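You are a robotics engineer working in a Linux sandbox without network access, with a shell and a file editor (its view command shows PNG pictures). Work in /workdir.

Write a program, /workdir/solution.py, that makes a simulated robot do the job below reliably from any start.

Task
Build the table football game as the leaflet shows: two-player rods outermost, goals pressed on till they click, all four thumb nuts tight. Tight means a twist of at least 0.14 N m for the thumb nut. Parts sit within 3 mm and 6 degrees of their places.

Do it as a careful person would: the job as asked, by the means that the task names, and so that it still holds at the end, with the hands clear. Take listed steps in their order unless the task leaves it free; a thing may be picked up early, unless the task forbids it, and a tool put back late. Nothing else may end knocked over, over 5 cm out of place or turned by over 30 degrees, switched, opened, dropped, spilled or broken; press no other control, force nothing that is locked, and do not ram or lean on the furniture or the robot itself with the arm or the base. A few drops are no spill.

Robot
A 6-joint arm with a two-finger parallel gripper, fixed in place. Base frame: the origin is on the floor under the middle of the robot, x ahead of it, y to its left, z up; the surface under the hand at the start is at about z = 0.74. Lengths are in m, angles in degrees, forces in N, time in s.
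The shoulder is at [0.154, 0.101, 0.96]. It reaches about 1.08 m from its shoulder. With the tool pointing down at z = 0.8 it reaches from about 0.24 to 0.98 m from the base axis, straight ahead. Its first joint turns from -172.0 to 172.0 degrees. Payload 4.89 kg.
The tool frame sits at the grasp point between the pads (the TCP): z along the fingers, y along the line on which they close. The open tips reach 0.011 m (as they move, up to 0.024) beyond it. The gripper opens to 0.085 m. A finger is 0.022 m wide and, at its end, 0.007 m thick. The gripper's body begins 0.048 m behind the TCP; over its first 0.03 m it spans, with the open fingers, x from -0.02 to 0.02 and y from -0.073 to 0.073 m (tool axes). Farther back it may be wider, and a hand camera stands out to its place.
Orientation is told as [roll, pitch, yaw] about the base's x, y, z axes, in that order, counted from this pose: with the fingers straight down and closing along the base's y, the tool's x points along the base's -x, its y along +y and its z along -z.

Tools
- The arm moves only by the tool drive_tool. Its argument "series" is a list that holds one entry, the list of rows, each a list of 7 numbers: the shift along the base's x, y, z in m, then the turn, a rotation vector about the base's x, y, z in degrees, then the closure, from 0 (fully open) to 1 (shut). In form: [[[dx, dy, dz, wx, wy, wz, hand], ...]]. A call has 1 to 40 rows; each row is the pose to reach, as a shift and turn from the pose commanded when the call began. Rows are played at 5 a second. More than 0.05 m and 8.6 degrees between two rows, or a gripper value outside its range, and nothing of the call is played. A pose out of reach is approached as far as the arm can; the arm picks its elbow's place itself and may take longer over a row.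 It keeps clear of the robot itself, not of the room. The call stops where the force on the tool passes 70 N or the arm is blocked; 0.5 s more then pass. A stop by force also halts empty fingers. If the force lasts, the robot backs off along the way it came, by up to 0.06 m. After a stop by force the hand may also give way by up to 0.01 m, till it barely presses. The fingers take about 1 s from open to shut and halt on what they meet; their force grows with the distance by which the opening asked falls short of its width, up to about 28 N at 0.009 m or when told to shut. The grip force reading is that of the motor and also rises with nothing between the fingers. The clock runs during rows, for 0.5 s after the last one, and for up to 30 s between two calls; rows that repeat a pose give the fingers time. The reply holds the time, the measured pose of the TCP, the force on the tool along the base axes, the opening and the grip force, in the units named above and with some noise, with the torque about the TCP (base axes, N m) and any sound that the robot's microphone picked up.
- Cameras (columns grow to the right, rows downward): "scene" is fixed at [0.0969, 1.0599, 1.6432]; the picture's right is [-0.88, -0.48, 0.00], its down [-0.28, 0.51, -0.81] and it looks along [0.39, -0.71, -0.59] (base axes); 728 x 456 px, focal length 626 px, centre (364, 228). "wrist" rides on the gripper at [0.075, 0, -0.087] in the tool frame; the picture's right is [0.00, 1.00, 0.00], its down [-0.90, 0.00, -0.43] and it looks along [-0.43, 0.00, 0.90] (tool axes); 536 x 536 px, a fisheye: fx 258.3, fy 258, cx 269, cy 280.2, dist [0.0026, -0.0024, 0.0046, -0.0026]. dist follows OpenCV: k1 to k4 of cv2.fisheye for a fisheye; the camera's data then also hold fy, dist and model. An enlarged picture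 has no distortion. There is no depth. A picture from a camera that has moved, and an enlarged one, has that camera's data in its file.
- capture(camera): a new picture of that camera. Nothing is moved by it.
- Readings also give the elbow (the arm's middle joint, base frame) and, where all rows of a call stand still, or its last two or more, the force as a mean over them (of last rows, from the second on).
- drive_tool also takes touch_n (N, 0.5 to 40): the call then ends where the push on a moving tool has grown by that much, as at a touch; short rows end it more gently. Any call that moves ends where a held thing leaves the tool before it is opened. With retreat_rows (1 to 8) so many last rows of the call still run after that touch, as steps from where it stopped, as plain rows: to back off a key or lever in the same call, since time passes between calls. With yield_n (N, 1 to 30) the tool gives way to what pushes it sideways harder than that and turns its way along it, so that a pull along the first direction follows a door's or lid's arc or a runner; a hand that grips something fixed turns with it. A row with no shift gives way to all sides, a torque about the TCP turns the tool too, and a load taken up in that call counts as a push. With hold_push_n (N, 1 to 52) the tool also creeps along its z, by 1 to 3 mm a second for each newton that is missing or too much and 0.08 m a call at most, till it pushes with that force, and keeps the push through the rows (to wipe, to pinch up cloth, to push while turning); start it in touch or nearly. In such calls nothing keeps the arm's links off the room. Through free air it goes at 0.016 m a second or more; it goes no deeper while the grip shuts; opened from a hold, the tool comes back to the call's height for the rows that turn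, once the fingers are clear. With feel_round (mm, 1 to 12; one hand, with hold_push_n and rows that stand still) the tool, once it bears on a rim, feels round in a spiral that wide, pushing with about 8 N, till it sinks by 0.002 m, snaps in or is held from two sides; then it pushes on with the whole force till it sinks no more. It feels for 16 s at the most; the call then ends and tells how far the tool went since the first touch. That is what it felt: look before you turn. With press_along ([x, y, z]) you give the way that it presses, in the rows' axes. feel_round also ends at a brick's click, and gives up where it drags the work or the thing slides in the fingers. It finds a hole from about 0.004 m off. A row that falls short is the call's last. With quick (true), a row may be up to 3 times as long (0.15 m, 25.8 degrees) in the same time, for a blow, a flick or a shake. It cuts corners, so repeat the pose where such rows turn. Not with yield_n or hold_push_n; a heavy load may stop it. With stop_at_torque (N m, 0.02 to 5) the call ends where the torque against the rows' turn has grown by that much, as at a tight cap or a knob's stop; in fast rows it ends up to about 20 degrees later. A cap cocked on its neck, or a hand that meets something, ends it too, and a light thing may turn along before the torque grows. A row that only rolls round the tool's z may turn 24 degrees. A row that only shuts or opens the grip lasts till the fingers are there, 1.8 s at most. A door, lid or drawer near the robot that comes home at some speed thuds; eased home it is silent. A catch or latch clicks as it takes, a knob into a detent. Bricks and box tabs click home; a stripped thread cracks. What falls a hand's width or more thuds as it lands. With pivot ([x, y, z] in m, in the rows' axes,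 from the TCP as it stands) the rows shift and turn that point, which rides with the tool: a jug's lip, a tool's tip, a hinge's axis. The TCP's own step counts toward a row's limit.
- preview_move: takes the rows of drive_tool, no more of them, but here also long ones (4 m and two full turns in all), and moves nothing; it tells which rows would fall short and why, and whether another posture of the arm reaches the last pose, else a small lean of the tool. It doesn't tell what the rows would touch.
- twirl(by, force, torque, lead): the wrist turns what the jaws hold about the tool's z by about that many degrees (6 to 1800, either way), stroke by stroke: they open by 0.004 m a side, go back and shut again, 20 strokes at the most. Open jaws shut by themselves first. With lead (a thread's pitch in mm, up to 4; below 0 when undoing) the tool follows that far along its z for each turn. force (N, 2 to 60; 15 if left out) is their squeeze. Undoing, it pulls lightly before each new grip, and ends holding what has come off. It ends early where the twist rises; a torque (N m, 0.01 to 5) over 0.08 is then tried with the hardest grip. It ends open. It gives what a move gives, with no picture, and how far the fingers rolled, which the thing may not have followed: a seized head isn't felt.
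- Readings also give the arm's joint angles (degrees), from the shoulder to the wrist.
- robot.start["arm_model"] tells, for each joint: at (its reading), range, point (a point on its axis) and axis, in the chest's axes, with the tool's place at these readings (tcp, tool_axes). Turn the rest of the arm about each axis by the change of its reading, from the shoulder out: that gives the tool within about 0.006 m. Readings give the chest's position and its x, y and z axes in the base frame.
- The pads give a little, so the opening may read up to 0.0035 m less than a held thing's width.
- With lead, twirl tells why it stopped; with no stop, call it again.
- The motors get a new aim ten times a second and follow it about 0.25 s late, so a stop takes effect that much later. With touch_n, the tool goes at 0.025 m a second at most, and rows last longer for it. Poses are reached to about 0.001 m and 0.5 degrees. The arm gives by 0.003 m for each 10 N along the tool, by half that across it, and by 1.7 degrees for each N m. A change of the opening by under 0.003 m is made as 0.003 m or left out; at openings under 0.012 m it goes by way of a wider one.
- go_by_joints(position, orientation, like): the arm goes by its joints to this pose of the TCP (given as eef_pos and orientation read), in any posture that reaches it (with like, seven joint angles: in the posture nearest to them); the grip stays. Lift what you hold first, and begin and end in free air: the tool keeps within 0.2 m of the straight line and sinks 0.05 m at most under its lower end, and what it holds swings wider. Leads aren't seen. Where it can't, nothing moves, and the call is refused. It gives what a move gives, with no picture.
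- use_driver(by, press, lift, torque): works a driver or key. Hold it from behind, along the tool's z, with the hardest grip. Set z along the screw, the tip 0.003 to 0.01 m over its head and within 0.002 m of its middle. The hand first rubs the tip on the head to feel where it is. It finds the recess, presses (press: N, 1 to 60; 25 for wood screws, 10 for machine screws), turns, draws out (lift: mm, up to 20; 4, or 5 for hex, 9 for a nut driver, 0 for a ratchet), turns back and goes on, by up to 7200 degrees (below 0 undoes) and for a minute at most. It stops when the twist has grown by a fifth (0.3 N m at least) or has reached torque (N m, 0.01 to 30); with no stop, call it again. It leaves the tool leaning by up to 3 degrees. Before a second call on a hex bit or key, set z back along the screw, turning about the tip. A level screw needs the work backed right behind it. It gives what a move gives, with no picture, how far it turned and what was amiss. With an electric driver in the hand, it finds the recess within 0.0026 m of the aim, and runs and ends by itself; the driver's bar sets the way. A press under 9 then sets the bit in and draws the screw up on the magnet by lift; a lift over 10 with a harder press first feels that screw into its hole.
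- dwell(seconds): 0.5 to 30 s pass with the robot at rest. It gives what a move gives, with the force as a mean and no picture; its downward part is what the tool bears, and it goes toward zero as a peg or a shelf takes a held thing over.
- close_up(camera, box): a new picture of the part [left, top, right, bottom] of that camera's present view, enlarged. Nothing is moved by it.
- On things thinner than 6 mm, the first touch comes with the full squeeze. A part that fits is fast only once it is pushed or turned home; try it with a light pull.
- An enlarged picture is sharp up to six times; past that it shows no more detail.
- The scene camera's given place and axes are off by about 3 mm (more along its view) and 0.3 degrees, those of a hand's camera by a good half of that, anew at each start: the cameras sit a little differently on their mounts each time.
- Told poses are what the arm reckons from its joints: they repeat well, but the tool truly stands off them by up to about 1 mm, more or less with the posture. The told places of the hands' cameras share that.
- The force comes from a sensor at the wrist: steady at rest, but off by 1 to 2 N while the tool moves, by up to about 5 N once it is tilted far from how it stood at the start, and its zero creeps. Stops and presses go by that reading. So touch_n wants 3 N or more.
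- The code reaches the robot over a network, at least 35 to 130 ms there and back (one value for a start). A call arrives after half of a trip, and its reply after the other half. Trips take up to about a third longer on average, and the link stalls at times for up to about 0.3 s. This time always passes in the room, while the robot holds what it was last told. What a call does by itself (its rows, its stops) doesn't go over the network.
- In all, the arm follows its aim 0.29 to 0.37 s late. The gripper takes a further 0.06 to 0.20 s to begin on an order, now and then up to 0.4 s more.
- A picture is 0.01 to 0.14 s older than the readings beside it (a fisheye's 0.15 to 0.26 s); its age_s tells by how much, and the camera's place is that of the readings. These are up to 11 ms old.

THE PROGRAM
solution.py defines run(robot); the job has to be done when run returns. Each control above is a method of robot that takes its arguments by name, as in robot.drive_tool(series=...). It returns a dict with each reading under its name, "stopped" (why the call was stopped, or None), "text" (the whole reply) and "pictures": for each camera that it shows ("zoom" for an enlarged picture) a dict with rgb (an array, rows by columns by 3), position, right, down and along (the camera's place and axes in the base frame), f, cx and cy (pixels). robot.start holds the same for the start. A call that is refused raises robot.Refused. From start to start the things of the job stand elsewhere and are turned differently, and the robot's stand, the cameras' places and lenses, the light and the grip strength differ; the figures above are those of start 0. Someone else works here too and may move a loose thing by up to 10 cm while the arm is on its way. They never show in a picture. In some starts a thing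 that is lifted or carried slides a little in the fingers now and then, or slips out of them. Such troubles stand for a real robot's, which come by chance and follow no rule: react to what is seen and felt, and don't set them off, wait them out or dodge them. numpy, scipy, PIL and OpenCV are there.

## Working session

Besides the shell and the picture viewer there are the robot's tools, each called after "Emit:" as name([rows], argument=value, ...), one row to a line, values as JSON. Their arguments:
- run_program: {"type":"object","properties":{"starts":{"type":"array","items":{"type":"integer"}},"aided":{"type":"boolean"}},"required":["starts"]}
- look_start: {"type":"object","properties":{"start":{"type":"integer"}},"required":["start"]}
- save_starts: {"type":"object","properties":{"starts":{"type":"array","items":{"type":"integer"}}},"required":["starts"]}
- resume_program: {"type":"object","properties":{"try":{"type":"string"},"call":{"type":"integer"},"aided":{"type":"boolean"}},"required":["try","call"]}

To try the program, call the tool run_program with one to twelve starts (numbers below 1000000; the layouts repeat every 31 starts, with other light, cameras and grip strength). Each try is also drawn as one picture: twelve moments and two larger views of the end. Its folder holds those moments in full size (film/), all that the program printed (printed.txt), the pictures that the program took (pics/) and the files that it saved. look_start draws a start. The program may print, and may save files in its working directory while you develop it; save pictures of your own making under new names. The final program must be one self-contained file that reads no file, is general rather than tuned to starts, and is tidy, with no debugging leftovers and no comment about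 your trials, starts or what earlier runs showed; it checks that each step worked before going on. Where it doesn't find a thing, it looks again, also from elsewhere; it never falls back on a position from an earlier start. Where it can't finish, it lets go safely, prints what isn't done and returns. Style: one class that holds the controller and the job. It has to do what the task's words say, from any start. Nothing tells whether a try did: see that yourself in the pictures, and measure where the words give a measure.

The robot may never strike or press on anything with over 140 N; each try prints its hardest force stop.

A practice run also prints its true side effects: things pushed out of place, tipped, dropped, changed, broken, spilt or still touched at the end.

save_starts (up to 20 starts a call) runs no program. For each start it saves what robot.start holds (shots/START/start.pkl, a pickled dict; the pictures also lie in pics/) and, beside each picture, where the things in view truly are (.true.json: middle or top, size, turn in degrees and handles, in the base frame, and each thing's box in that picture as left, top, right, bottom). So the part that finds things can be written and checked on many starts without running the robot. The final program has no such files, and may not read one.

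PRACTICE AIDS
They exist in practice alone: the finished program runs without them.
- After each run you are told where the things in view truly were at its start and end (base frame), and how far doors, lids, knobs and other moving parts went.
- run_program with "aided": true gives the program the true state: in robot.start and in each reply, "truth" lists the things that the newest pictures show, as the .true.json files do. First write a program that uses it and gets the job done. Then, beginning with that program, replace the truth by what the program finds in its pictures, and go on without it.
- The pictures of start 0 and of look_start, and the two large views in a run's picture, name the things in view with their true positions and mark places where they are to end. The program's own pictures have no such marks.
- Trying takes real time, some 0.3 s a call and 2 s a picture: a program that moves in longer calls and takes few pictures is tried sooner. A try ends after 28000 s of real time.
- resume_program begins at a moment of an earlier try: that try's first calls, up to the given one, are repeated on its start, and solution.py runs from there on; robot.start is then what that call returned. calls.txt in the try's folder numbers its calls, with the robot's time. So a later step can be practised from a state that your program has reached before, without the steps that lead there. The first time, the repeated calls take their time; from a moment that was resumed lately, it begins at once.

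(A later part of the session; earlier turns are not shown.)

```bash
cd /workdir; wc -l src/*.py; ls dev | head -80; ls -d runs/* 2>/dev/null | tail -20; ls
```

```text
  192 src/a_geometry.py
  219 src/b_models.py
  174 src/c_vision.py
  255 src/d_search.py
  200 src/e_arm.py
  809 src/f_control.py
 1849 total
__pycache__
_all.py
a.png
a.txt
b.txt
band.py
bench.py
build.sh
calbase.py
col.py
col2.py
col3.py
dims.py
dims2.py
drops.txt
ed.py
ex.py
feas.py
flip.py
flip2.py
hook.py
inhand.py
lg.sh
lib.py
ln.sh
m.png
m1.png
m2.png
m3.png
m4.png
mock.py
mont.py
o_1.png
o_10.png
o_11.png
o_13.png
o_2.png
o_3.png
o_4.png
o_5.png
o_6.png
o_7.png
o_8.png
o_9.png
p2.py
p3.py
picks.py
props.py
py.sh
reachmap.py
resume.txt
rv.py
s1.py
s2.py
s3.py
sm.sh
sol_017.py
sol_018.py
sol_019.py
sol_021.py
src_019
src_021
src_025
st
sv.py
sv2.py
t1.py
t2.py
t3.py
t4.py
t_survey.py
tr.py
truth.py
vis.py
runs/024_start40
runs/024_start41
runs/024_start42
runs/024_start43
runs/024_start44
runs/024_start45
runs/024_start46
runs/024_start47
runs/025_start45
runs/025_start48
runs/025_start49
runs/025_start50
runs/025_start62
runs/025_start63
runs/025_start64
runs/025_start65
runs/025_start66
runs/025_start67
runs/025_start68
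runs/025_start69
dev
pics
runs
shots
solution.py
src
start0
```

```bash
cd /workdir; cat src/a_geometry.py src/b_models.py
```

```text
"""Builds the table football game of the leaflet.

Every part is known by a small solid model. The hand's camera finds a part by
its colour and outline and then fits the model's edges to the picture. A held
part and its seat are measured in the same way before they are put together.
Poses are 4 x 4 matrices; the models are written in mm, all else is in m.
"""
import functools
import itertools
import re
from types import SimpleNamespace as Record

import cv2
import numpy as np
from scipy.optimize import least_squares
from scipy.spatial import ConvexHull
from scipy.spatial.transform import Rotation

MM = 0.001
X, Y, Z = np.eye(3)


# ------------------------------------------------------------------ poses

def shift(x=0.0, y=0.0, z=0.0):
    pose = np.eye(4)
    pose[:3, 3] = x, y, z
    return pose


def turn(axes, *degrees):
    pose = np.eye(4)
    pose[:3, :3] = Rotation.from_euler(axes, np.squeeze(degrees), degrees=True).as_matrix()
    return pose


def small_motion(step):
    """The pose given by a shift and a rotation vector (radians)."""
    pose = shift(*step[:3])
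    pose[:3, :3] = Rotation.from_rotvec(step[3:]).as_matrix()
    return pose


def motion_of(pose):
    return np.r_[pose[:3, 3], Rotation.from_matrix(pose[:3, :3]).as_rotvec()]


def inverse(pose):
    result = np.eye(4)
    result[:3, :3] = pose[:3, :3].T
    result[:3, 3] = -pose[:3, :3].T @ pose[:3, 3]
    return result


def carry(pose, points):
    return np.asarray(points) @ pose[:3, :3].T + pose[:3, 3]


def unit(vectors):
    return vectors / np.maximum(np.linalg.norm(vectors, axis=-1, keepdims=True), 1e-12)


def heading(vector):
    return np.degrees(np.arctan2(vector[1], vector[0]))


def levelled(pose, height):
    return shift(*pose[:2, 3], height) @ turn('z', heading(pose[:, 0]))


def about(place, degrees):
    """A turn about the upright through the place."""
    return shift(*place) @ turn('z', degrees) @ shift(*-place)


def apart(first, second):
    """Distance and angle (degrees) between two poses."""
    step = motion_of(inverse(first) @ second)
    return np.linalg.norm(step[:3]), np.degrees(np.linalg.norm(step[3:]))


# ----------------------------------------------------------------- models

def model(colour=None, period=360):
    """An empty model: convex solids, fixed edges and the outlines of round bodies.

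    It looks the same when turned by the period (degrees) about its z; a twin looks
    nearly the same after half a turn, and one that repeats does so after a shift along
    its x. The slack is given if it can rest at any tilt. A shaded one stands out more by
    its hue than by its brightness.
    """
    return Record(colour=colour, period=period, twin=period == 360, repeats=False, slack=None, shaded=False,
                  yaws=range(0, max(period, 1), 10), solids=[], edges=[], rounds=[])


def add_solid(shape, corners, colour=None):
    corners = np.array(corners, float) * MM
    hull = ConvexHull(corners)
    skin = [np.linspace(start, end, int(np.linalg.norm(end - start) / (4 * MM)) + 2)
            for face in corners[hull.simplices] for start, end in itertools.combinations(face, 2)]
    shape.solids.append(Record(corners=corners, planes=np.unique(hull.equations.round(7), axis=0),
                               skin=np.vstack(skin), colour=colour or shape.colour))


def add_edge(shape, start, end, line=False, seam=False):
    start, end = np.array(start, float), np.array(end, float)
    length = np.linalg.norm(end - start)
    for share in np.linspace(0, 1, max(1, int(length / 1.5)) + 2)[1:-1]:
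        point = start + share * (end - start)
        shape.edges.append([*point * MM, *(end - start) / length, line, seam])


def add_circle(shape, middle, radius, axis=Z, line=False):
    first, second = np.roll(axis, 1), np.roll(axis, 2)
    for angle in np.linspace(0, 2 * np.pi, max(16, int(4 * radius)), endpoint=False):
        point = middle + radius * (np.cos(angle) * first + np.sin(angle) * second)
        along = np.cos(angle) * second - np.sin(angle) * first
        shape.edges.append([*point * MM, *along, line, False])


def add_box(shape, xs, ys, zs, colour=None, edges=True):
    corners = np.array(list(itertools.product(xs, ys, zs)), float)
    add_solid(shape, corners, colour)
    for start, end in itertools.combinations(corners, 2):
        if edges and np.count_nonzero(start != end) == 1:
            add_edge(shape, start, end, seam=True)


def add_round(shape, origin, axis, profile, colour=None, rims=(), outline=True):
    """A convex body of revolution; the profile lists (place along the axis, radius)."""
    angles = np.linspace(0, 2 * np.pi, 12, endpoint=False)
    ring = np.outer(np.cos(angles), np.roll(axis, 1)) + np.outer(np.sin(angles), np.roll(axis, 2))
    add_solid(shape, np.vstack([origin + at * axis + r * ring for at, r in profile]), colour)
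    for (at0, r0), (at1, r1) in zip(profile, profile[1:]) if outline else ():
        for share in np.linspace(0, 1, max(1, int(abs(at1 - at0) / 1.5)) + 2)[1:-1]:
            middle = origin + (at0 + share * (at1 - at0)) * axis
            shape.rounds.append([*middle * MM, *axis, (r0 + share * (r1 - r0)) * MM,
                                 (r1 - r0) / (at1 - at0)])
    for index in rims:
        add_circle(shape, origin + profile[index][0] * axis, profile[index][1], axis)


def depth_in(shape, points):
    """How deep the points lie in the model; outside, minus their rough distance to it."""
    heights = points @ shape.planes[..., :3].reshape(-1, 3).T + shape.planes[..., 3].ravel()
    return -heights.reshape(len(points), *shape.planes.shape[:2]).max(2).min(1)


def middle_of(thing):
    return carry(thing.pose, thing.shape.middle)


def gap(first, first_pose, second, second_pose, enough):
    """The room between two models, if it is less than enough; below 0 where they overlap."""
    between = carry(first_pose, first.middle) - carry(second_pose, second.middle)
    if np.linalg.norm(between) > first.radius + second.radius + enough:
        return enough
    relative = inverse(first_pose) @ second_pose
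    for shape, points in ((first, carry(relative, second.skin)), (second, carry(inverse(relative), first.skin))):
        points = points[((points > shape.low - enough) & (points < shape.high + enough)).all(1)]
        if len(points):
            enough = min(enough, -depth_in(shape, points).max())
    return enough


def finish(shape, rests=(), fallen=(), racked=None):
    """Packs the model into arrays and drops the seams between boxes that adjoin.

    The rests tell how it stands on the table and the fallen ones how it lies there;
    racked is its height in its rack.
    """
    most = max(len(solid.planes) for solid in shape.solids)
    shape.planes = np.array([np.resize(solid.planes, (most, 4)) for solid in shape.solids])
    shape.corners = np.vstack([solid.corners for solid in shape.solids])
    shape.low, shape.high = shape.corners.min(0), shape.corners.max(0)
    shape.middle = (shape.low + shape.high) / 2
    coloured = np.vstack([solid.corners for solid in shape.solids if solid.colour == shape.colour])
    shape.heart = (coloured.min(0) + coloured.max(0)) / 2
    shape.radius = np.linalg.norm(shape.corners - shape.middle, axis=1).max()
    edges = np.array(shape.edges, float).reshape(-1, 8)
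    first, second = np.roll(edges[:, 3:6], 1, 1), np.roll(edges[:, 3:6], 2, 1)
    filled = sum(depth_in(shape, edges[:, :3] + 0.2 * MM * (a * first + b * second)) > 0
                 for a in (-1, 1) for b in (-1, 1)) if len(edges) else np.zeros(0)
    shape.edges = edges[(edges[:, 7] == 0) | (filled % 2 == 1), :7]
    skin = np.vstack([solid.skin for solid in shape.solids])
    shape.skin = np.vstack([skin[np.unique(skin // (4 * MM), axis=0, return_index=True)[1]], shape.corners])
    shape.rounds = np.array(shape.rounds, float).reshape(-1, 8)
    shape.rests, shape.fallen = ([shift(z=-carry(rest, shape.corners)[:, 2].min()) @ rest for rest in group]
                                 for group in (rests, fallen))
    shape.stances = shape.rests + shape.fallen
    shape.rests += [shift(z=racked * MM)] if racked else []
    return shape


UPRIGHT = np.eye(4)
BOARD, WALL, RAIL = 20, 50, 10                  # heights
STUD_X, STUD_Y, STUD_TOP = 145, 88, 68
PIN_X, PIN_Y, PIN_TOP = 173.6, 41, 6.4
NOTCHES, NOTCH_DEPTH = (-96, -32, 32, 96), 10
ROD_HEIGHT = WALL - NOTCH_DEPTH + 3


def pitch_model():
    """The board: x runs from the red end to the blue one, z = 0 is its top."""
    shape = model('green')
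    add_box(shape, (-156, 156), (-102, 102), (-BOARD, 0), edges=False)
    add_circle(shape, -0.15 * Y, 23.4, line=True)
    lines = [((0, -78), (0, 78)), ((-129, 78.4), (129, 78.4)), ((-129, -78.7), (129, -78.7))]
    for s, colour in ((-1, 'red'), (1, 'blue')):
        add_box(shape, (156 * s, 195 * s), (-102, 102), (-BOARD, 0), colour, edges=False)
        add_box(shape, (99 * s, 129 * s), (-41, 41), (-1, 0), colour, edges=False)
        add_box(shape, (-195, 195), (101 * s, 102 * s), (-BOARD, 0), 'other', edges=False)
        add_box(shape, (194 * s, 195 * s), (-102, 102), (-BOARD, 0), 'other', edges=False)
        add_edge(shape, (156 * s, -102, 0), (156 * s, 102, 0))
        add_edge(shape, (195 * s, -102, 0), (195 * s, 102, 0))
        add_edge(shape, (-195, 102 * s, 0), (195, 102 * s, 0))
        lines += [((129.6 * s, -78), (129.6 * s, 78)), ((98.9 * s, -41), (98.9 * s, 41)),
                  ((100 * s, 41.35), (128 * s, 41.35)), ((100 * s, -41.65), (128 * s, -41.65))]
        for t in (-1, 1):
            add_round(shape, np.array([STUD_X * s, STUD_Y * t, 0]), Z, [(0, 3), (STUD_TOP, 3)],
                      colour='other', outline=False)
    for start, end in lines:
        add_edge(shape, (*start, 0), (*end, 0), line=True)
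    return finish(shape, [UPRIGHT])


def end_wall_model():
    """Along y, standing on z = 0; the grooves for the side walls face +x."""
    shape = model('black')
    add_box(shape, (-11, 11), (-30, 30), (32, WALL))
    for s in (-1, 1):
        add_box(shape, (-11, 11), (30 * s, 83.45 * s), (0, WALL))
        add_box(shape, (-11, 6), (83.45 * s, 92.55 * s), (0, WALL))
        add_box(shape, (-11, 11), (92.55 * s, 101.9 * s), (0, WALL))
        add_round(shape, 22 * s * Y, Z, [(WALL, 3), (WALL + 6, 3)], colour='other', rims=[1])
        for z in (0, WALL):
            add_circle(shape, np.array([0, STUD_Y * s, z]), 3.8)
    return finish(shape, [UPRIGHT], [turn('y', 90), turn('y', -90)])


def side_wall_model():
    """Along x, standing on z = 0."""
    shape = model('white', 180)
    shape.repeats = True
    end, floor = 138.5, WALL - NOTCH_DEPTH
    cuts = [-end] + [notch + s * 3.7 for notch in NOTCHES for s in (-1, 1)] + [end]
    add_box(shape, (-end, end), (-4, 4), (0, floor), edges=False)
    outline = [(end - 3, 0), (3 - end, 0), (-end, 3)]
    for left, right in zip(cuts[::2], cuts[1::2]):
        add_box(shape, (left, right), (-4, 4), (floor - 1, WALL), edges=False)
        outline += ([(left, WALL)] if left == -end else
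                    [(left, floor), (left, WALL - 2), (left + 2, WALL)])
        outline += ([(right, WALL), (right, 3)] if right == end else
                    [(right - 2, WALL), (right, WALL - 2), (right, floor)])
    for (x0, z0), (x1, z1) in zip(outline, outline[1:] + outline[:1]):
        add_edge(shape, (x0, -4, z0), (x0, 4, z0))
        for y in (-4, 4):
            add_edge(shape, (x0, y, z0), (x1, y, z1))
    return finish(shape, [], [UPRIGHT, turn('x', 90)], racked=8)


def rail_model():
    """Along x, lying on z = 0."""
    shape = model('brown', 180)
    shape.repeats = True
    add_box(shape, (-156, 156), (-11, 11), (0, RAIL))
    for z in (0, RAIL):
        for x, radius in ((-STUD_X, 3.8), (0, 6), (STUD_X, 3.8)):
            add_circle(shape, np.array([x, 0, z]), radius)
    return finish(shape, [], [UPRIGHT, turn('x', 90)], racked=24)


def goal_model(colour):
    """Along y, standing on z = 0; its mouth faces +x."""
    shape = model(colour)
    add_box(shape, (-16, 16), (-30, 30), (31, 34))
    add_box(shape, (-16, -13), (-30, 30), (0, 31))
    for s in (-1, 1):
        add_box(shape, (-16, 16), (30 * s, 33 * s), (0, 34))
        add_box(shape, (-8, 8), (33 * s, 49 * s), (0, 4))
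        for z in (0, 4):
            add_circle(shape, np.array([0, PIN_Y * s, z]), 2.85)
    return finish(shape, [UPRIGHT], [turn('y', 90), turn('y', -90), turn('y', 180)])


def score_bar_model(colour):
    """Along y, standing on z = 0; the beads are at +y."""
    shape = model(colour)
    add_box(shape, (-8, 8), (-42, 42), (0, 9))
    for s in (-1, 1):
        add_box(shape, (-5, 5), (38.5 * s, 42 * s), (9, 26))
        for z in (0, 9):
            add_circle(shape, np.array([0, 22 * s, z]), 3.55)
    add_round(shape, 20 * Z, Y, [(-38.5, 1.2), (2, 1.2)], colour='other')
    for k in range(5):
        add_round(shape, 20 * Z + (5.4 + 7.35 * k) * Y, Y, [(-3.3, 3.5), (-1.6, 5), (1.6, 5), (3.3, 3.5)])
    return finish(shape, [UPRIGHT], [turn('y', 90), turn('y', -90)])


def rod_model(colour, players):
    """Along y, its handle at -y; the origin is on the axis, amid the players."""
    shape = model(colour)
    shape.slack, shape.twin = (5, 5, 5, 5, 10, 5), False
    origin = np.zeros(3)
    add_round(shape, origin, Y, [(-114, 3), (120, 3)], colour='other', rims=[1])
    add_round(shape, origin, Y, [(-168, 8.1), (-165, 8.5), (-146, 8.7), (-121, 7.2)], rims=[0])
    add_round(shape, origin, Y, [(-121, 7.2), (-114, 8.8)], rims=[1])
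    for s in (-1, 1):
        add_round(shape, 63 * s * Y, Y, [(-3, 5.25), (3, 5.25)], colour='other', rims=[0, 1])
    for y in players:
        add_box(shape, (-3, 3), (y - 5.6, y + 5.6), (-36, -27))
        add_round(shape, y * Y, Z, [(-27, 3.1), (-4, 5.4), (5, 6.3), (9, 2.5)])
        add_round(shape, y * Y, Z, [(9, 2.5), (12, 4.35), (15.5, 4.35), (19.4, 1.5)])
    standing = turn('x', 12.8) if len(players) == 2 else UPRIGHT
    return finish(shape, [standing], [turn('y', 90), turn('y', -90)], racked=50)


def nut_model():
    shape = model('brass', 0)
    add_round(shape, np.zeros(3), Z, [(0, 10.05), (12, 10.05)], rims=[0, 1])
    add_round(shape, np.zeros(3), Z, [(1, 8), (11, 8)], colour='other', outline=False)
    for z in (0, 12):
        add_circle(shape, z * Z, 4.25)
    return finish(shape, [UPRIGHT], [turn('x', 90)])


def ball_model():
    shape = model('white', 0)
    shape.shaded = True
    angles = np.radians(np.arange(-75, 76, 15))
    for axis in (X, Y):
        add_round(shape, 10 * Z, axis, list(zip(10.05 * np.sin(angles), 10.05 * np.cos(angles))))
    return finish(shape, [UPRIGHT])


def rod_rack_model():
    shape = model('wood', 180)
    add_box(shape, (-100, 100), (-84, 84), (0, 8))
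    for s in (-1, 1):
        add_box(shape, (-100, 100), (84 * s, 92 * s), (0, 52))
    return finish(shape, [UPRIGHT])


def wall_rack_model():
    shape = model('wood', 180)
    add_box(shape, (-62, 62), (-104, 104), (0, 8))
    for s in (-1, 1):
        add_box(shape, (62 * s, 78 * s), (-104, 104), (0, 24))
    return finish(shape, [UPRIGHT])


def tray_model():
    shape = model('wood', 180)
    add_box(shape, (-18, 18), (-50, 50), (0, 12))
    return finish(shape, [UPRIGHT])


def peg_board_model():
    """A game that stands nearby, with room for its tall pegs on either half."""
    shape = model('wood', 180)
    add_box(shape, (-30, 30), (-113, 113), (0, 20))
    add_box(shape, (-29, 29), (-112, 112), (1, 19), 'other', edges=False)
    add_box(shape, (-14, 14), (-100, 100), (20, 175), 'other', edges=False)
    return finish(shape, [UPRIGHT])


def leaflet_model():
    """It faces the robot and leans back toward +x, over its flat foot."""
    shape = model('paper')
    shape.twin, shape.yaws = False, range(-20, 21, 5)
    slope = np.array([0.5, 0, 0.866])
    add_solid(shape, [at * slope + (x, y, 0) for at in (0, 70) for x in (0, 4) for y in (-208, 208)])
    add_solid(shape, [(x, y, z) for x, _, z in (0 * X, 302 * slope, 151 * X) for y in (-208, 208)], 'other')
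    add_box(shape, (0, 196), (-208, 208), (0, 1), 'other', edges=False)
    add_edge(shape, -208 * Y, 208 * Y)
    for y in (-208, 208):
        add_edge(shape, y * Y, y * Y + 302 * slope)
    return finish(shape, [UPRIGHT])


def tip_reach(opening):
    """How far the fingertips reach beyond the TCP (m)."""
    return np.sqrt(0.05715 ** 2 - (opening / 2 - 0.0054) ** 2) - 0.0329


@functools.cache
def wrist_model():
    """The fourth joint's housings, along y."""
    shape = model()
    add_round(shape, np.zeros(3), Y, [(-180, 50), (50, 50)], outline=False)
    return finish(shape)


@functools.cache
def hand_model(opening, whole=True):
    """The gripper in the tool's frame; if whole, with its camera and the wrist."""
    shape = model()
    gap, tip = opening / MM / 2, tip_reach(opening) / MM
    for s in (-1, 1):
        add_box(shape, (-11, 11), (gap * s, (gap + 7.5) * s), (tip - 38, tip), edges=False)
        add_box(shape, (-8, 8), ((gap + 7) * s, (gap + 14) * s), (tip - 45, tip - 6), edges=False)
        links = [(13.5, gap + 1, tip - 42), (13.5, gap + 13, tip - 39), (13.5, gap + 30, tip - 45),
                 (18, 5, -80), (18, gap * 0.8 + 3, tip - 58), (10, 62 + gap / 4, -66), (10, 68, -95)]
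        add_solid(shape, [(x * t, y * s, z) for x, y, z in links for t in (-1, 1)])
    add_solid(shape, [(x * t, y * s, z) for x, y, z in ((18, 22, -50), (18, 43, -80), (18, 43, -105))
                      for s in (-1, 1) for t in (-1, 1)])
    if whole:
        add_round(shape, np.zeros(3), Z, [(-290, 44), (-180, 44), (-102, 39)], outline=False)
        add_box(shape, (-58, -30), (-18, 18), (-126, -86), edges=False)
        add_box(shape, (30, 99), (-18, 18), (-130, -84), edges=False)
    return finish(shape)
```

```bash
cd /workdir; cat src/c_vision.py src/d_search.py
```

```text
# --------------------------------------------------------------- pictures

def view_of(picture, correction=np.eye(4)):
    """A picture with its camera's pose; the correction acts in the camera's own frame."""
    left, _, right = np.linalg.svd(np.array([picture[k] for k in ('right', 'down', 'along')]).T)
    told = shift(*picture['position'])
    told[:3, :3] = left @ right
    return Record(rgb=np.asarray(picture['rgb'], np.float32), told=told, pose=told @ correction,
                  focal=np.array([picture['f'], picture.get('fy', picture['f'])]),
                  centre=np.array([picture['cx'], picture['cy']]) - 0.5,
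                  fisheye=picture.get('dist'), hiders=[], maps={})


def project(view, points):
    local = (points - view.pose[:3, 3]) @ view.pose[:3, :3]
    if view.fisheye is None:
        return local[..., :2] / np.maximum(local[..., 2:], 1e-4) * view.focal + view.centre
    off_axis = np.maximum(np.linalg.norm(local[..., :2], axis=-1, keepdims=True), 1e-9)
    angle = np.arctan2(off_axis, local[..., 2:])
    angle = angle * np.polyval([*view.fisheye[::-1], 1], np.minimum(angle, 1.3) ** 2)
    return local[..., :2] / off_axis * angle * view.focal + view.centre


def in_picture(view, pixels, margin=0):
    size = np.array(view.rgb.shape[1::-1])
    inside = ((pixels >= margin) & (pixels <= size - 1 - margin)).all(-1)
    if view.fisheye is not None:
        inside &= np.linalg.norm(pixels - view.centre, axis=-1) < 1.08 * view.focal[0] - margin
    return inside


def sample(image, pixels, border=0):
    pixels = pixels.astype(np.float32)
    return cv2.remap(image, pixels[..., 0], pixels[..., 1], cv2.INTER_LINEAR,
                     borderValue=(border,) * 4)


def hidden(points, eye, shape, pose, grow=-0.15 * MM):
    """Which points the model hides from the eye."""
    back = inverse(pose)
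    points, eye = carry(back, points), carry(back, eye)
    rays = eye - points
    nearest = np.clip(((shape.middle - points) * rays).sum(1) / (rays * rays).sum(1), 0, 1)
    near = np.linalg.norm(points + nearest[:, None] * rays - shape.middle, axis=1) < shape.radius + MM
    normals = shape.planes[..., :3].reshape(-1, 3).T
    size = (near.sum(), *shape.planes.shape[:2])
    height = (points[near] @ normals).reshape(size) + shape.planes[..., 3] - grow
    rate = (rays[near] @ normals).reshape(size)
    rate[rate == 0] = 1e-12
    crossing = -height / rate
    enter = np.where(rate < 0, crossing, 0).max(2)
    leave = np.where(rate > 0, crossing, 1).min(2)
    near[near] = (np.maximum(enter, 0) < np.minimum(leave, 1)).any(1)
    return near


def visible_edges(view, shape, pose, hiders=(), most=700):
    """Points on the edges that the view shows: place, direction, and whether it is a white line."""
    eye = carry(inverse(pose), view.pose[:3, 3])
    edges = [shape.edges]
    middle, axis, radius, slope = np.split(shape.rounds, [3, 6, 7], axis=1)
    to_eye = eye - middle
    height = (to_eye * axis).sum(1, keepdims=True)
    across = to_eye - height * axis
    cosine = (radius + slope * height) / np.maximum(np.linalg.norm(across, axis=1, keepdims=True), 1e-9)
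    for side in (-1, 1):
        outward = (cosine * unit(across)
                   + side * np.sqrt(np.maximum(1 - cosine ** 2, 0)) * np.cross(axis, unit(across)))
        outline = np.hstack([middle + radius * outward, unit(axis + slope * outward), 0 * radius])
        edges.append(outline[np.abs(cosine[:, 0]) < 0.98])
    edges = np.vstack(edges)
    edges = edges[in_picture(view, project(view, carry(pose, edges[:, :3])), 6)]
    edges = edges[::len(edges) // (3 * most) + 1]
    edges = edges[~hidden(carry(pose, edges[:, :3]), view.pose[:3, 3], shape, pose)]
    edges = edges[::len(edges) // most + 1]
    for other, where in [*view.hiders, *hiders]:
        edges = edges[~hidden(carry(pose, edges[:, :3]), view.pose[:3, 3], other, where, 0.7 * MM)]
    return edges


def match_edges(view, shape, pose, edges, reach):
    """Looks across each edge, up to the reach, for the step in the picture that belongs to it."""
    points = carry(pose, edges[:, :3])
    pixels = project(view, points)
    along = unit(project(view, points + 0.1 * MM * edges[:, 3:6] @ pose[:3, :3].T) - pixels)
    normal = along[:, ::-1] * [1, -1]
    gradient = np.stack([((project(view, points + 0.1 * MM * axis) - pixels) * normal).sum(1)
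                         for axis in np.eye(3)], 1) / (0.1 * MM)
    scale = np.linalg.norm(gradient, axis=1)
    spread = np.maximum(reach * scale, 1.5)[:, None]
    is_line = edges[:, 6:] > 0
    stride = np.maximum(np.maximum(spread / 18, 0.5), is_line * 0.3 * MM * scale[:, None])
    steps = np.arange(-26, 27) * stride
    across = pixels[:, None] + normal[:, None] * steps[..., None]
    profile = sum(sample(view.rgb, across + k * along[:, None]) for k in (-2, -1, 0, 1, 2)) / 5
    if shape.shaded:
        grey = profile.mean(2, keepdims=True) + 6
        profile = 110 * ((profile + 6) / grey) ** 2 * (grey / 110) ** 0.5
    taps = np.arange(-7, 8)
    step_kernel = taps * np.exp(-taps ** 2 / 6)
    line_kernel = (1 - taps ** 2 / 7) * np.exp(-taps ** 2 / 14)
    light = (profile + 10) ** 2.2
    gain = 8 / 2.2 / light[:, 18:35].mean(1, keepdims=True) ** (1.7 / 2.2)
    step = cv2.filter2D(light * gain, -1, step_kernel[None] / step_kernel[8:].sum())
    line = cv2.filter2D(profile.min(2), -1, (line_kernel - line_kernel.mean())[None] / 4)
    strength = np.where(is_line, line - 8, np.sqrt((step ** 2).mean(2))).clip(0)
    strength *= in_picture(view, across, 4)
    peaks = (strength >= np.roll(strength, 1, 1)) & (strength > np.roll(strength, -1, 1))
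    merit = peaks * (np.abs(steps) <= spread) * strength / (strength + 25) * np.exp(-(steps / spread) ** 2)
    best, rows = np.clip(merit.argmax(1), 1, 51), np.arange(len(edges))
    before, peak, after = (strength[rows, best + k] for k in (-1, 0, 1))
    offset = steps[rows, best] + stride[:, 0] * (after - before) / np.maximum(4 * peak - 2 * (before + after), 1e-6)
    weight = np.clip((peak - 3) / 12, 0, 1) * (merit.max(1) > 0)
    return Record(points=points, pixels=pixels, normal=normal, gradient=gradient, scale=scale,
                  offset=np.where(weight > 0, offset, 0), weight=weight)


def fit(views, shape, pose, freedom, reach=3 * MM, hiders=(), axes=None):
    """Fits the model's edges to the views.

    The freedom tells how far the pose is expected to be off: mm along and degrees
    about the given axes (the model's own by default). Returns the pose, the share
    of the visible edges that were met, and how many there were.
    """
    anchor = shift(*carry(pose, shape.middle))
    anchor[:3, :3] = (pose if axes is None else axes)[:3, :3]
    prior = np.diag(1 / np.r_[np.array(freedom[:3]) * MM, np.radians(freedom[3:])] ** 2)
    start, step, share, count = inverse(anchor) @ pose, np.zeros(6), 0.0, 0
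    for stage in (1, 0.7, 0.5, 0.3, 0.2, 0.12, 0.08):
        frame = anchor @ small_motion(step)
        matches = []
        for view in views:
            edges = visible_edges(view, shape, frame @ start, hiders)
            if len(edges):
                matches.append(match_edges(view, shape, frame @ start, edges, max(reach * stage, 0.5 * MM)))
        count = sum(len(match.points) for match in matches)
        if count < 12:
            return pose, 0.0, count
        points, gradient, scale, offset, weight = (
            np.concatenate([getattr(match, key) for match in matches])
            for key in ('points', 'gradient', 'scale', 'offset', 'weight'))
        gradient = gradient @ anchor[:3, :3]
        lever = (points - frame[:3, 3]) @ anchor[:3, :3]
        jacobian = np.hstack([gradient, np.cross(lever, gradient)])
        noise = np.hypot(0.5, 0.1 * MM * scale)
        change = np.zeros(6)
        for _ in range(6):
            miss = offset - jacobian @ change
            tolerance = np.maximum(0.4 * reach * stage * scale, 1.5 * noise)
            trust = weight / (1 + (miss / tolerance) ** 2) ** 2 / noise ** 2 * min(1, 60 / count)
            change = np.linalg.solve(jacobian.T * trust @ jacobian + prior,
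                                     jacobian.T @ (trust * offset) - prior @ step)
        moved = small_motion(np.r_[np.zeros(3), change[3:]]) @ small_motion(np.r_[np.zeros(3), step[3:]])
        step = np.r_[step[:3] + change[:3], motion_of(moved)[3:]]
        share = np.mean((weight > 0.15) & (np.abs(miss) < np.maximum(1.0, 0.35 * MM * scale)))
    return small_motion(motion_of(anchor @ small_motion(step) @ start)), share, count


def edge_support(view, shape, pose, hiders=()):
    """The model's edge points that the view bears out, less those that it does not."""
    edges = visible_edges(view, shape, pose, hiders, most=5000)
    if not len(edges):
        return 0.0
    match = match_edges(view, shape, pose, edges, 0.8 * MM)
    near = np.abs(match.offset) < np.maximum(1.0, 0.5 * MM * match.scale)
    return (2 * match.weight * near - 1).sum()


def slid_to_match(view, shape, pose, direction, span, hiders=()):
    """Slides the model along the direction to where the view bears out most of its edges."""
    poses = [shift(*direction * offset) @ pose for offset in np.arange(-span, span, 1.5 * MM)]
    return max([pose, *poses], key=lambda one: edge_support(view, shape, one, hiders))


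# ---------------------------------------------------------- finding things

TABLE = 0.74
CELL, PLAN_CORNER, PLAN_SIZE = 2.5 * MM, np.array([0.0, -1.1]), (520, 880)
PLAN_LEVEL = TABLE + 0.02


def colours_of(view):
    """The picture's colour classes, judged against the colour of the table."""
    smooth = cv2.GaussianBlur(view.rgb, (0, 0), 0.7)
    logs = np.log(smooth + 4)
    red, blue, light = logs[..., 0] - logs[..., 1], logs[..., 2] - logs[..., 1], logs[..., 1]
    table = (red < -0.02) & (red > -0.35) & (blue > -0.03) & (blue < 0.22) & (light > 4.0)
    table[int(0.63 * len(table)):] = False
    usual = [np.median(c[table]) if table.sum() > 2000 else fallback
             for c, fallback in ((red, -0.12), (blue, 0.08), (light, 4.8))]
    red, blue, light = red - usual[0], blue - usual[1], light - usual[2]
    warm = red - blue
    white = (warm > 0.17) & (warm < 0.52) & (red > 0.05) & (blue < -0.04) & (light > -0.25)
    glaring_wood = (smooth[..., 0] > 243) & (blue < -0.17) & (blue > -2.5 * red) & (light < 0.27)
    paper = cv2.morphologyEx(np.uint8(white), cv2.MORPH_OPEN, np.ones((4, 4)))
    return {'red': (red > 0.35) & (blue > -0.4 * red) & (blue < 0.2),
            'blue': (blue > 0.2) & (red < 0.12),
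            'green': (red < -0.15) & (blue < -0.25),
            'white': white,
            'paper': cv2.morphologyEx(paper, cv2.MORPH_CLOSE, np.ones((37, 37))),
            'black': ((np.hypot(red - 0.12, blue + 0.05) < 0.22) & (light < -0.12)
                      & ((warm > 0.14) | (light < -0.95))),
            'brown': (red > 0.28) & (blue < -0.4 * red) & (blue > -1.02 * red),
            'wood': (blue < -0.95 * red) & (blue > -2 * red) & (warm > 0.5) | glaring_wood,
            'brass': (red > 0.03) & (blue < -1.8 * red) & (warm > 0.55),
            'table': (np.hypot(red, blue) < 0.1) & (light > -0.9)}


def paint(view, shape, pose, *colours):
    """The outlines of the model's solids, as the view shows them on the plan (in 1/16 cells)."""
    eye, outlines = view.pose[:3, 3], []
    for solid in shape.solids:
        if not colours or solid.colour in colours:
            rays = carry(pose, solid.corners) - eye
            places = eye[:2] + rays[:, :2] * (PLAN_LEVEL - eye[2]) / np.minimum(rays[:, 2:], -5 * MM)
            outlines.append(cv2.convexHull(((places - PLAN_CORNER) / CELL * 16).round().astype(np.int32)))
    return outlines


def fill(outlines, size=PLAN_SIZE, corner=(0, 0)):
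    mask = np.zeros(size[::-1], np.uint8)
    for outline in outlines:
        cv2.fillConvexPoly(mask, outline - 16 * np.int32(corner), 255, cv2.LINE_AA, 4)
    return (mask > 200).astype(np.uint8)


def evidence(view, colour, known):
    """A plan of the table: 1 where the colour is, -1 where it is not, 0 where hidden or explained."""
    if not view.maps:
        cells = np.stack(np.meshgrid(*map(np.arange, PLAN_SIZE)), -1) * CELL + PLAN_CORNER
        pixels = project(view, np.dstack([cells, np.full(cells.shape[:2], PLAN_LEVEL)]))
        covered = fill([outline for hider in view.hiders for outline in paint(view, *hider)])
        seen = in_picture(view, pixels, 3) & (cv2.dilate(covered, np.ones((7, 7))) == 0)
        view.maps = {name: ((sample(np.float32(mask), pixels) > 0.5) * 2 - 1).astype(np.int8) * seen
                     for name, mask in colours_of(view).items()}
    explained = fill([outline for other in known for outline in paint(view, *other, colour, 'other')])
    plan = view.maps[colour].astype(np.float32)
    plan[(cv2.dilate(explained, np.ones((5, 5))) > 0) & (plan > 0)] = 0
    return plan


def stencil(view, shape, pose, colour):
    """Weights for the model's outline and the margin round it, and their corner on the plan."""
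    outlines = paint(view, shape, pose, colour)
    spots = np.vstack(outlines).reshape(-1, 2) // 16
    corner = spots.min(0) - 4
    size = np.minimum(spots.max(0) + 6 - corner, 400)
    inside, whole = fill(outlines, size, corner), fill(paint(view, shape, pose), size, corner)
    margin = cv2.dilate(inside, np.ones((7, 7))) > cv2.dilate(whole, np.ones((3, 3)))
    return np.float32(inside / max(inside.sum(), 1) - margin / max(margin.sum(), 1)) / 2, corner


def slide(view, plan, shape, pose, colour, box=None, reach=0):
    """Shifts the model to where it matches the plan best, with its thickest place within the box.

    Returns the match, 1 at best, and the pose.
    """
    weights, corner = stencil(view, shape, pose, colour)
    low, size = corner - reach, np.array([2 * reach + 1] * 2)
    if box is not None:
        low, size = box[:2] - cv2.minMaxLoc(cv2.GaussianBlur(weights, (0, 0), 2.5))[3], box[2:4]
    window = cv2.warpAffine(plan, np.float32([[1, 0, -low[0]], [0, 1, -low[1]]]),
                            size + weights.shape[::-1] - 1, flags=cv2.INTER_NEAREST)
    _, match, _, place = cv2.minMaxLoc(cv2.matchTemplate(window, weights, cv2.TM_CCORR))
    eye = view.pose[2, 3]
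    scale = (eye - carry(pose, shape.heart)[2]) / (eye - PLAN_LEVEL)
    return match, shift(*(low + place - corner) * CELL * scale) @ pose


def likeness(view, shape, pose, known):
    """How well the model's colours match the view."""
    colours = {solid.colour for solid in shape.solids} - {'other'}
    return np.mean([slide(view, evidence(view, colour, known), shape, pose, colour, reach=1)[0]
                    for colour in colours])


def spun(shape, pose, degrees):
    return about(carry(pose, shape.heart), degrees) @ pose


def search(view, shape, rests, known, near=None):
    """The places in the view that look like the model: (match, pose), the best first."""
    plan = evidence(view, shape.colour, known)
    blobs = cv2.morphologyEx(np.uint8(plan > 0), cv2.MORPH_OPEN, np.ones((2, 2)))
    blobs = cv2.morphologyEx(blobs, cv2.MORPH_CLOSE, np.ones((3, 3)))
    _, _, boxes, middles = cv2.connectedComponentsWithStats(blobs)
    found = []
    for box, middle in zip(boxes[1:], middles[1:] * CELL + PLAN_CORNER):
        if box[4] < 15 or near is not None and np.linalg.norm(middle - near[:2]) > 0.16 + shape.radius:
            continue
        for rest in rests:
            start = shift(*middle - carry(rest, shape.heart)[:2], TABLE) @ rest
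            if not 0.12 < box[4] / max((stencil(view, shape, start, shape.colour)[0] > 0).sum(), 1) < 20:
                continue
            yaws = shape.yaws if rest[2, 2] > 0.9 else range(0, 360, 10)
            tries = [slide(view, plan, shape, spun(shape, start, yaw), shape.colour, box) for yaw in yaws]
            match, pose = max(tries, key=lambda one: one[0])
            for step in (0, 5, 2.5, 1.2) if match > 0.15 else ():
                match, pose = max((slide(view, plan, shape, spun(shape, pose, by), shape.colour, reach=5)
                                   for by in {-step, 0, step}), key=lambda one: one[0])
            found.append((match, pose))
    return sorted(found, key=lambda one: -one[0])


def raised_clear(view, shape, pose, known):
    """Slides a model that would lie within other things up its line of sight, till it rests on them."""
    ray = view.pose[:3, 3] - carry(pose, shape.middle)
    for rise in np.arange(0, 0.033, 0.002):
        if all(gap(shape, shift(*ray * rise / ray[2]) @ pose, *other, 0) > -2.5 * MM for other in known):
            return shift(*ray * (rise and rise + 2 * MM) / ray[2]) @ pose
    return pose


def fit_resting(view, shape, pose, known, reach=5 * MM):
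    if shape.slack:
        return fit([view], shape, pose, shape.slack, reach, known)
    return fit([view], shape, pose, (5, 5, 1.5 if shape.period else 0.4, 0.3, 0.3, 3), reach, known, axes=np.eye(4))


def right_way_round(views, shape, pose, known, doubt=0.0):
    """Tells a model's pose from its twin, which has to match better by the doubt."""
    def merit(pose):
        return sum(edge_support(view, shape, fit_resting(view, shape, pose, known, 3 * MM)[0], known)
                   / (len(shape.edges) + len(shape.rounds)) + likeness(view, shape, pose, known) for view in views)

    if not shape.twin:
        return pose
    middle = shift(*shape.middle)
    twin = pose @ middle @ turn('z', 180) @ inverse(middle)
    views = [view for view in views if likeness(view, shape, pose, known) > 0.1]
    return twin if merit(twin) > merit(pose) + doubt else pose


def clashes(shape, pose, known):
    return any(gap(shape, pose, *other, 0) < -4.5 * MM for other in known)


def standing_out(view, shape, pose):
    """What it adds to a small round thing's merit, or takes from it, how much bare table is round it."""
    bare = -slide(view, evidence(view, 'table', []), shape, pose, shape.colour)[0]
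    return 0 if shape.period else 0.5 * (bare - 0.7)


def find(views, shape, rests, known, allowed, guess=None):
    """The pose of the model that the views bear out best, or None. With a guess, it looks near that."""
    near = None if guess is None else carry(guess, shape.middle)
    tries = [(match, pose, view) for view in views for match, pose in search(view, shape, rests, known, near)
             if match > 0.25 and allowed(carry(pose, shape.middle))]
    tries = sorted(tries, key=lambda one: -one[0])[:5 if shape.period else 8]
    tries = [(raised_clear(view, shape, pose, known) if shape.radius < 0.06 else pose, view)
             for match, pose, view in tries if match > tries[0][0] - 0.3]
    best, found = 0, None
    for start, view in tries + [(guess, view) for view in views if guess is not None]:
        pose, share, _ = fit_resting(view, shape, start, known)
        twins = [spun(shape, pose, by) for by in ((0, 180) if shape.twin else (0,))]
        match = max(likeness(view, shape, twin, known) for twin in twins)
        echo = max([likeness(other, shape, pose, known) for other in views if other is not view], default=0)
        merit = match + share + 0.4 * echo - 0.3 * clashes(shape, pose, known) + 0.1 * (start is guess)
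        if match > 0.25 and merit > 0.85 and (guess is None or share > 0.55 - 0.2 * shape.shaded):
            merit += standing_out(view, shape, pose)
            if merit > best:
                best, found, witness = merit, pose, view
    if found is not None and shape.repeats:
        found = slid_to_match(witness, shape, found, found[:3, 0], 0.08, known)
        found = fit_resting(witness, shape, found, known, 3 * MM)[0]
    return None if found is None else right_way_round(views, shape, found, known)


def climbed(views, shape, pose, known):
    """Lifts and tilts the model, step by step, to where its outline matches the views best."""
    def judged(pose):
        match, pose = slide(views[0], plans[0], shape, pose, shape.colour, reach=3)
        return match + sum(slide(view, plan, shape, pose, shape.colour)[0]
                           for view, plan in zip(views[1:], plans[1:])), pose

    plans = [evidence(view, shape.colour, known) for view in views]
    ray, heart = unit(views[0].pose[:3, 3] - carry(pose, shape.heart)), shift(*shape.heart)
    levers = [max(np.delete(shape.high - shape.low, k).max() / 2, 0.03) for k in range(3)]
    best, pose = max((judged(shift(*ray * rise) @ pose) for rise in np.arange(0, 0.08, 0.01)), key=lambda one: one[0])
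    for size in (12 * MM, 6 * MM, 3 * MM):
        for _ in range(12):
            moves = [shift(*ray * step) @ pose for step in (-size, size)]
            moves += [pose @ heart @ small_motion(np.r_[0, 0, 0, axis * step / lever]) @ inverse(heart)
                      for axis, lever in zip(np.eye(3), levers) for step in (-size, size)]
            match, moved = max(map(judged, moves), key=lambda one: one[0])
            if match < best + 0.004:
                break
            best, pose = match, moved
    return pose


def find_fallen(views, shape, known, near, allowed):
    """Finds a model that may lie anyhow, also on other things, in views of it from several sides.

    Returns the merit and the pose, or 0 and None.
    """
    tries = [one for view in views for one in search(view, shape, shape.rests + shape.fallen, known, near)]
    starts = []
    for match, pose in sorted(tries, key=lambda one: -one[0]):
        new = all(np.dot(apart(pose, other), (1, MM)) > 0.03 for other in starts)
        if match > 0.15 and new and allowed(carry(pose, shape.middle)):
            starts += [pose, spun(shape, pose, 180)] if shape.period else [pose]
    best, found = 0, None
    for start, free in itertools.product(starts[:10], (False, True)):
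        pose = climbed(views, shape, start, known) if free else start
        freedom = (5, 5, 5, 8, 8, 8) if free or shape.slack else (5, 5, 1, 0.3, 0.3, 5)
        for reach in (6 * MM, 3 * MM):
            pose, share, _ = fit(views, shape, pose, freedom, reach, known, axes=np.eye(4))
        match = np.mean([likeness(view, shape, pose, known) for view in views])
        sunk = carry(pose, shape.corners)[:, 2].min() < TABLE - 5 * MM
        merit = match + share - 0.2 * (sunk or clashes(shape, pose, known)) - 0.06 * free
        if match > 0.25 and share > 0.5 - 0.15 * shape.shaded and merit > 0.95:
            merit += np.mean([standing_out(view, shape, pose) for view in views])
            if merit > best:
                best, found = merit, pose
    return best, None if found is None else right_way_round(views, shape, found, known)


def table_bounds(views):
    """The lowest and the highest x and y of the table top's near part."""
    cells = []
    for view in views:
        top = cv2.erode(np.uint8(evidence(view, 'table', []) > 0), np.ones((3, 3)))
        top[:, int((0.48 - PLAN_CORNER[0]) / CELL):] = 0
        _, labels, boxes, _ = cv2.connectedComponentsWithStats(top)
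        cells.append(np.argwhere(labels == 1 + boxes[1:, 4].argmax())[:, ::-1])
    return np.percentile(np.vstack(cells), (0, 100), axis=0) * CELL + PLAN_CORNER
```

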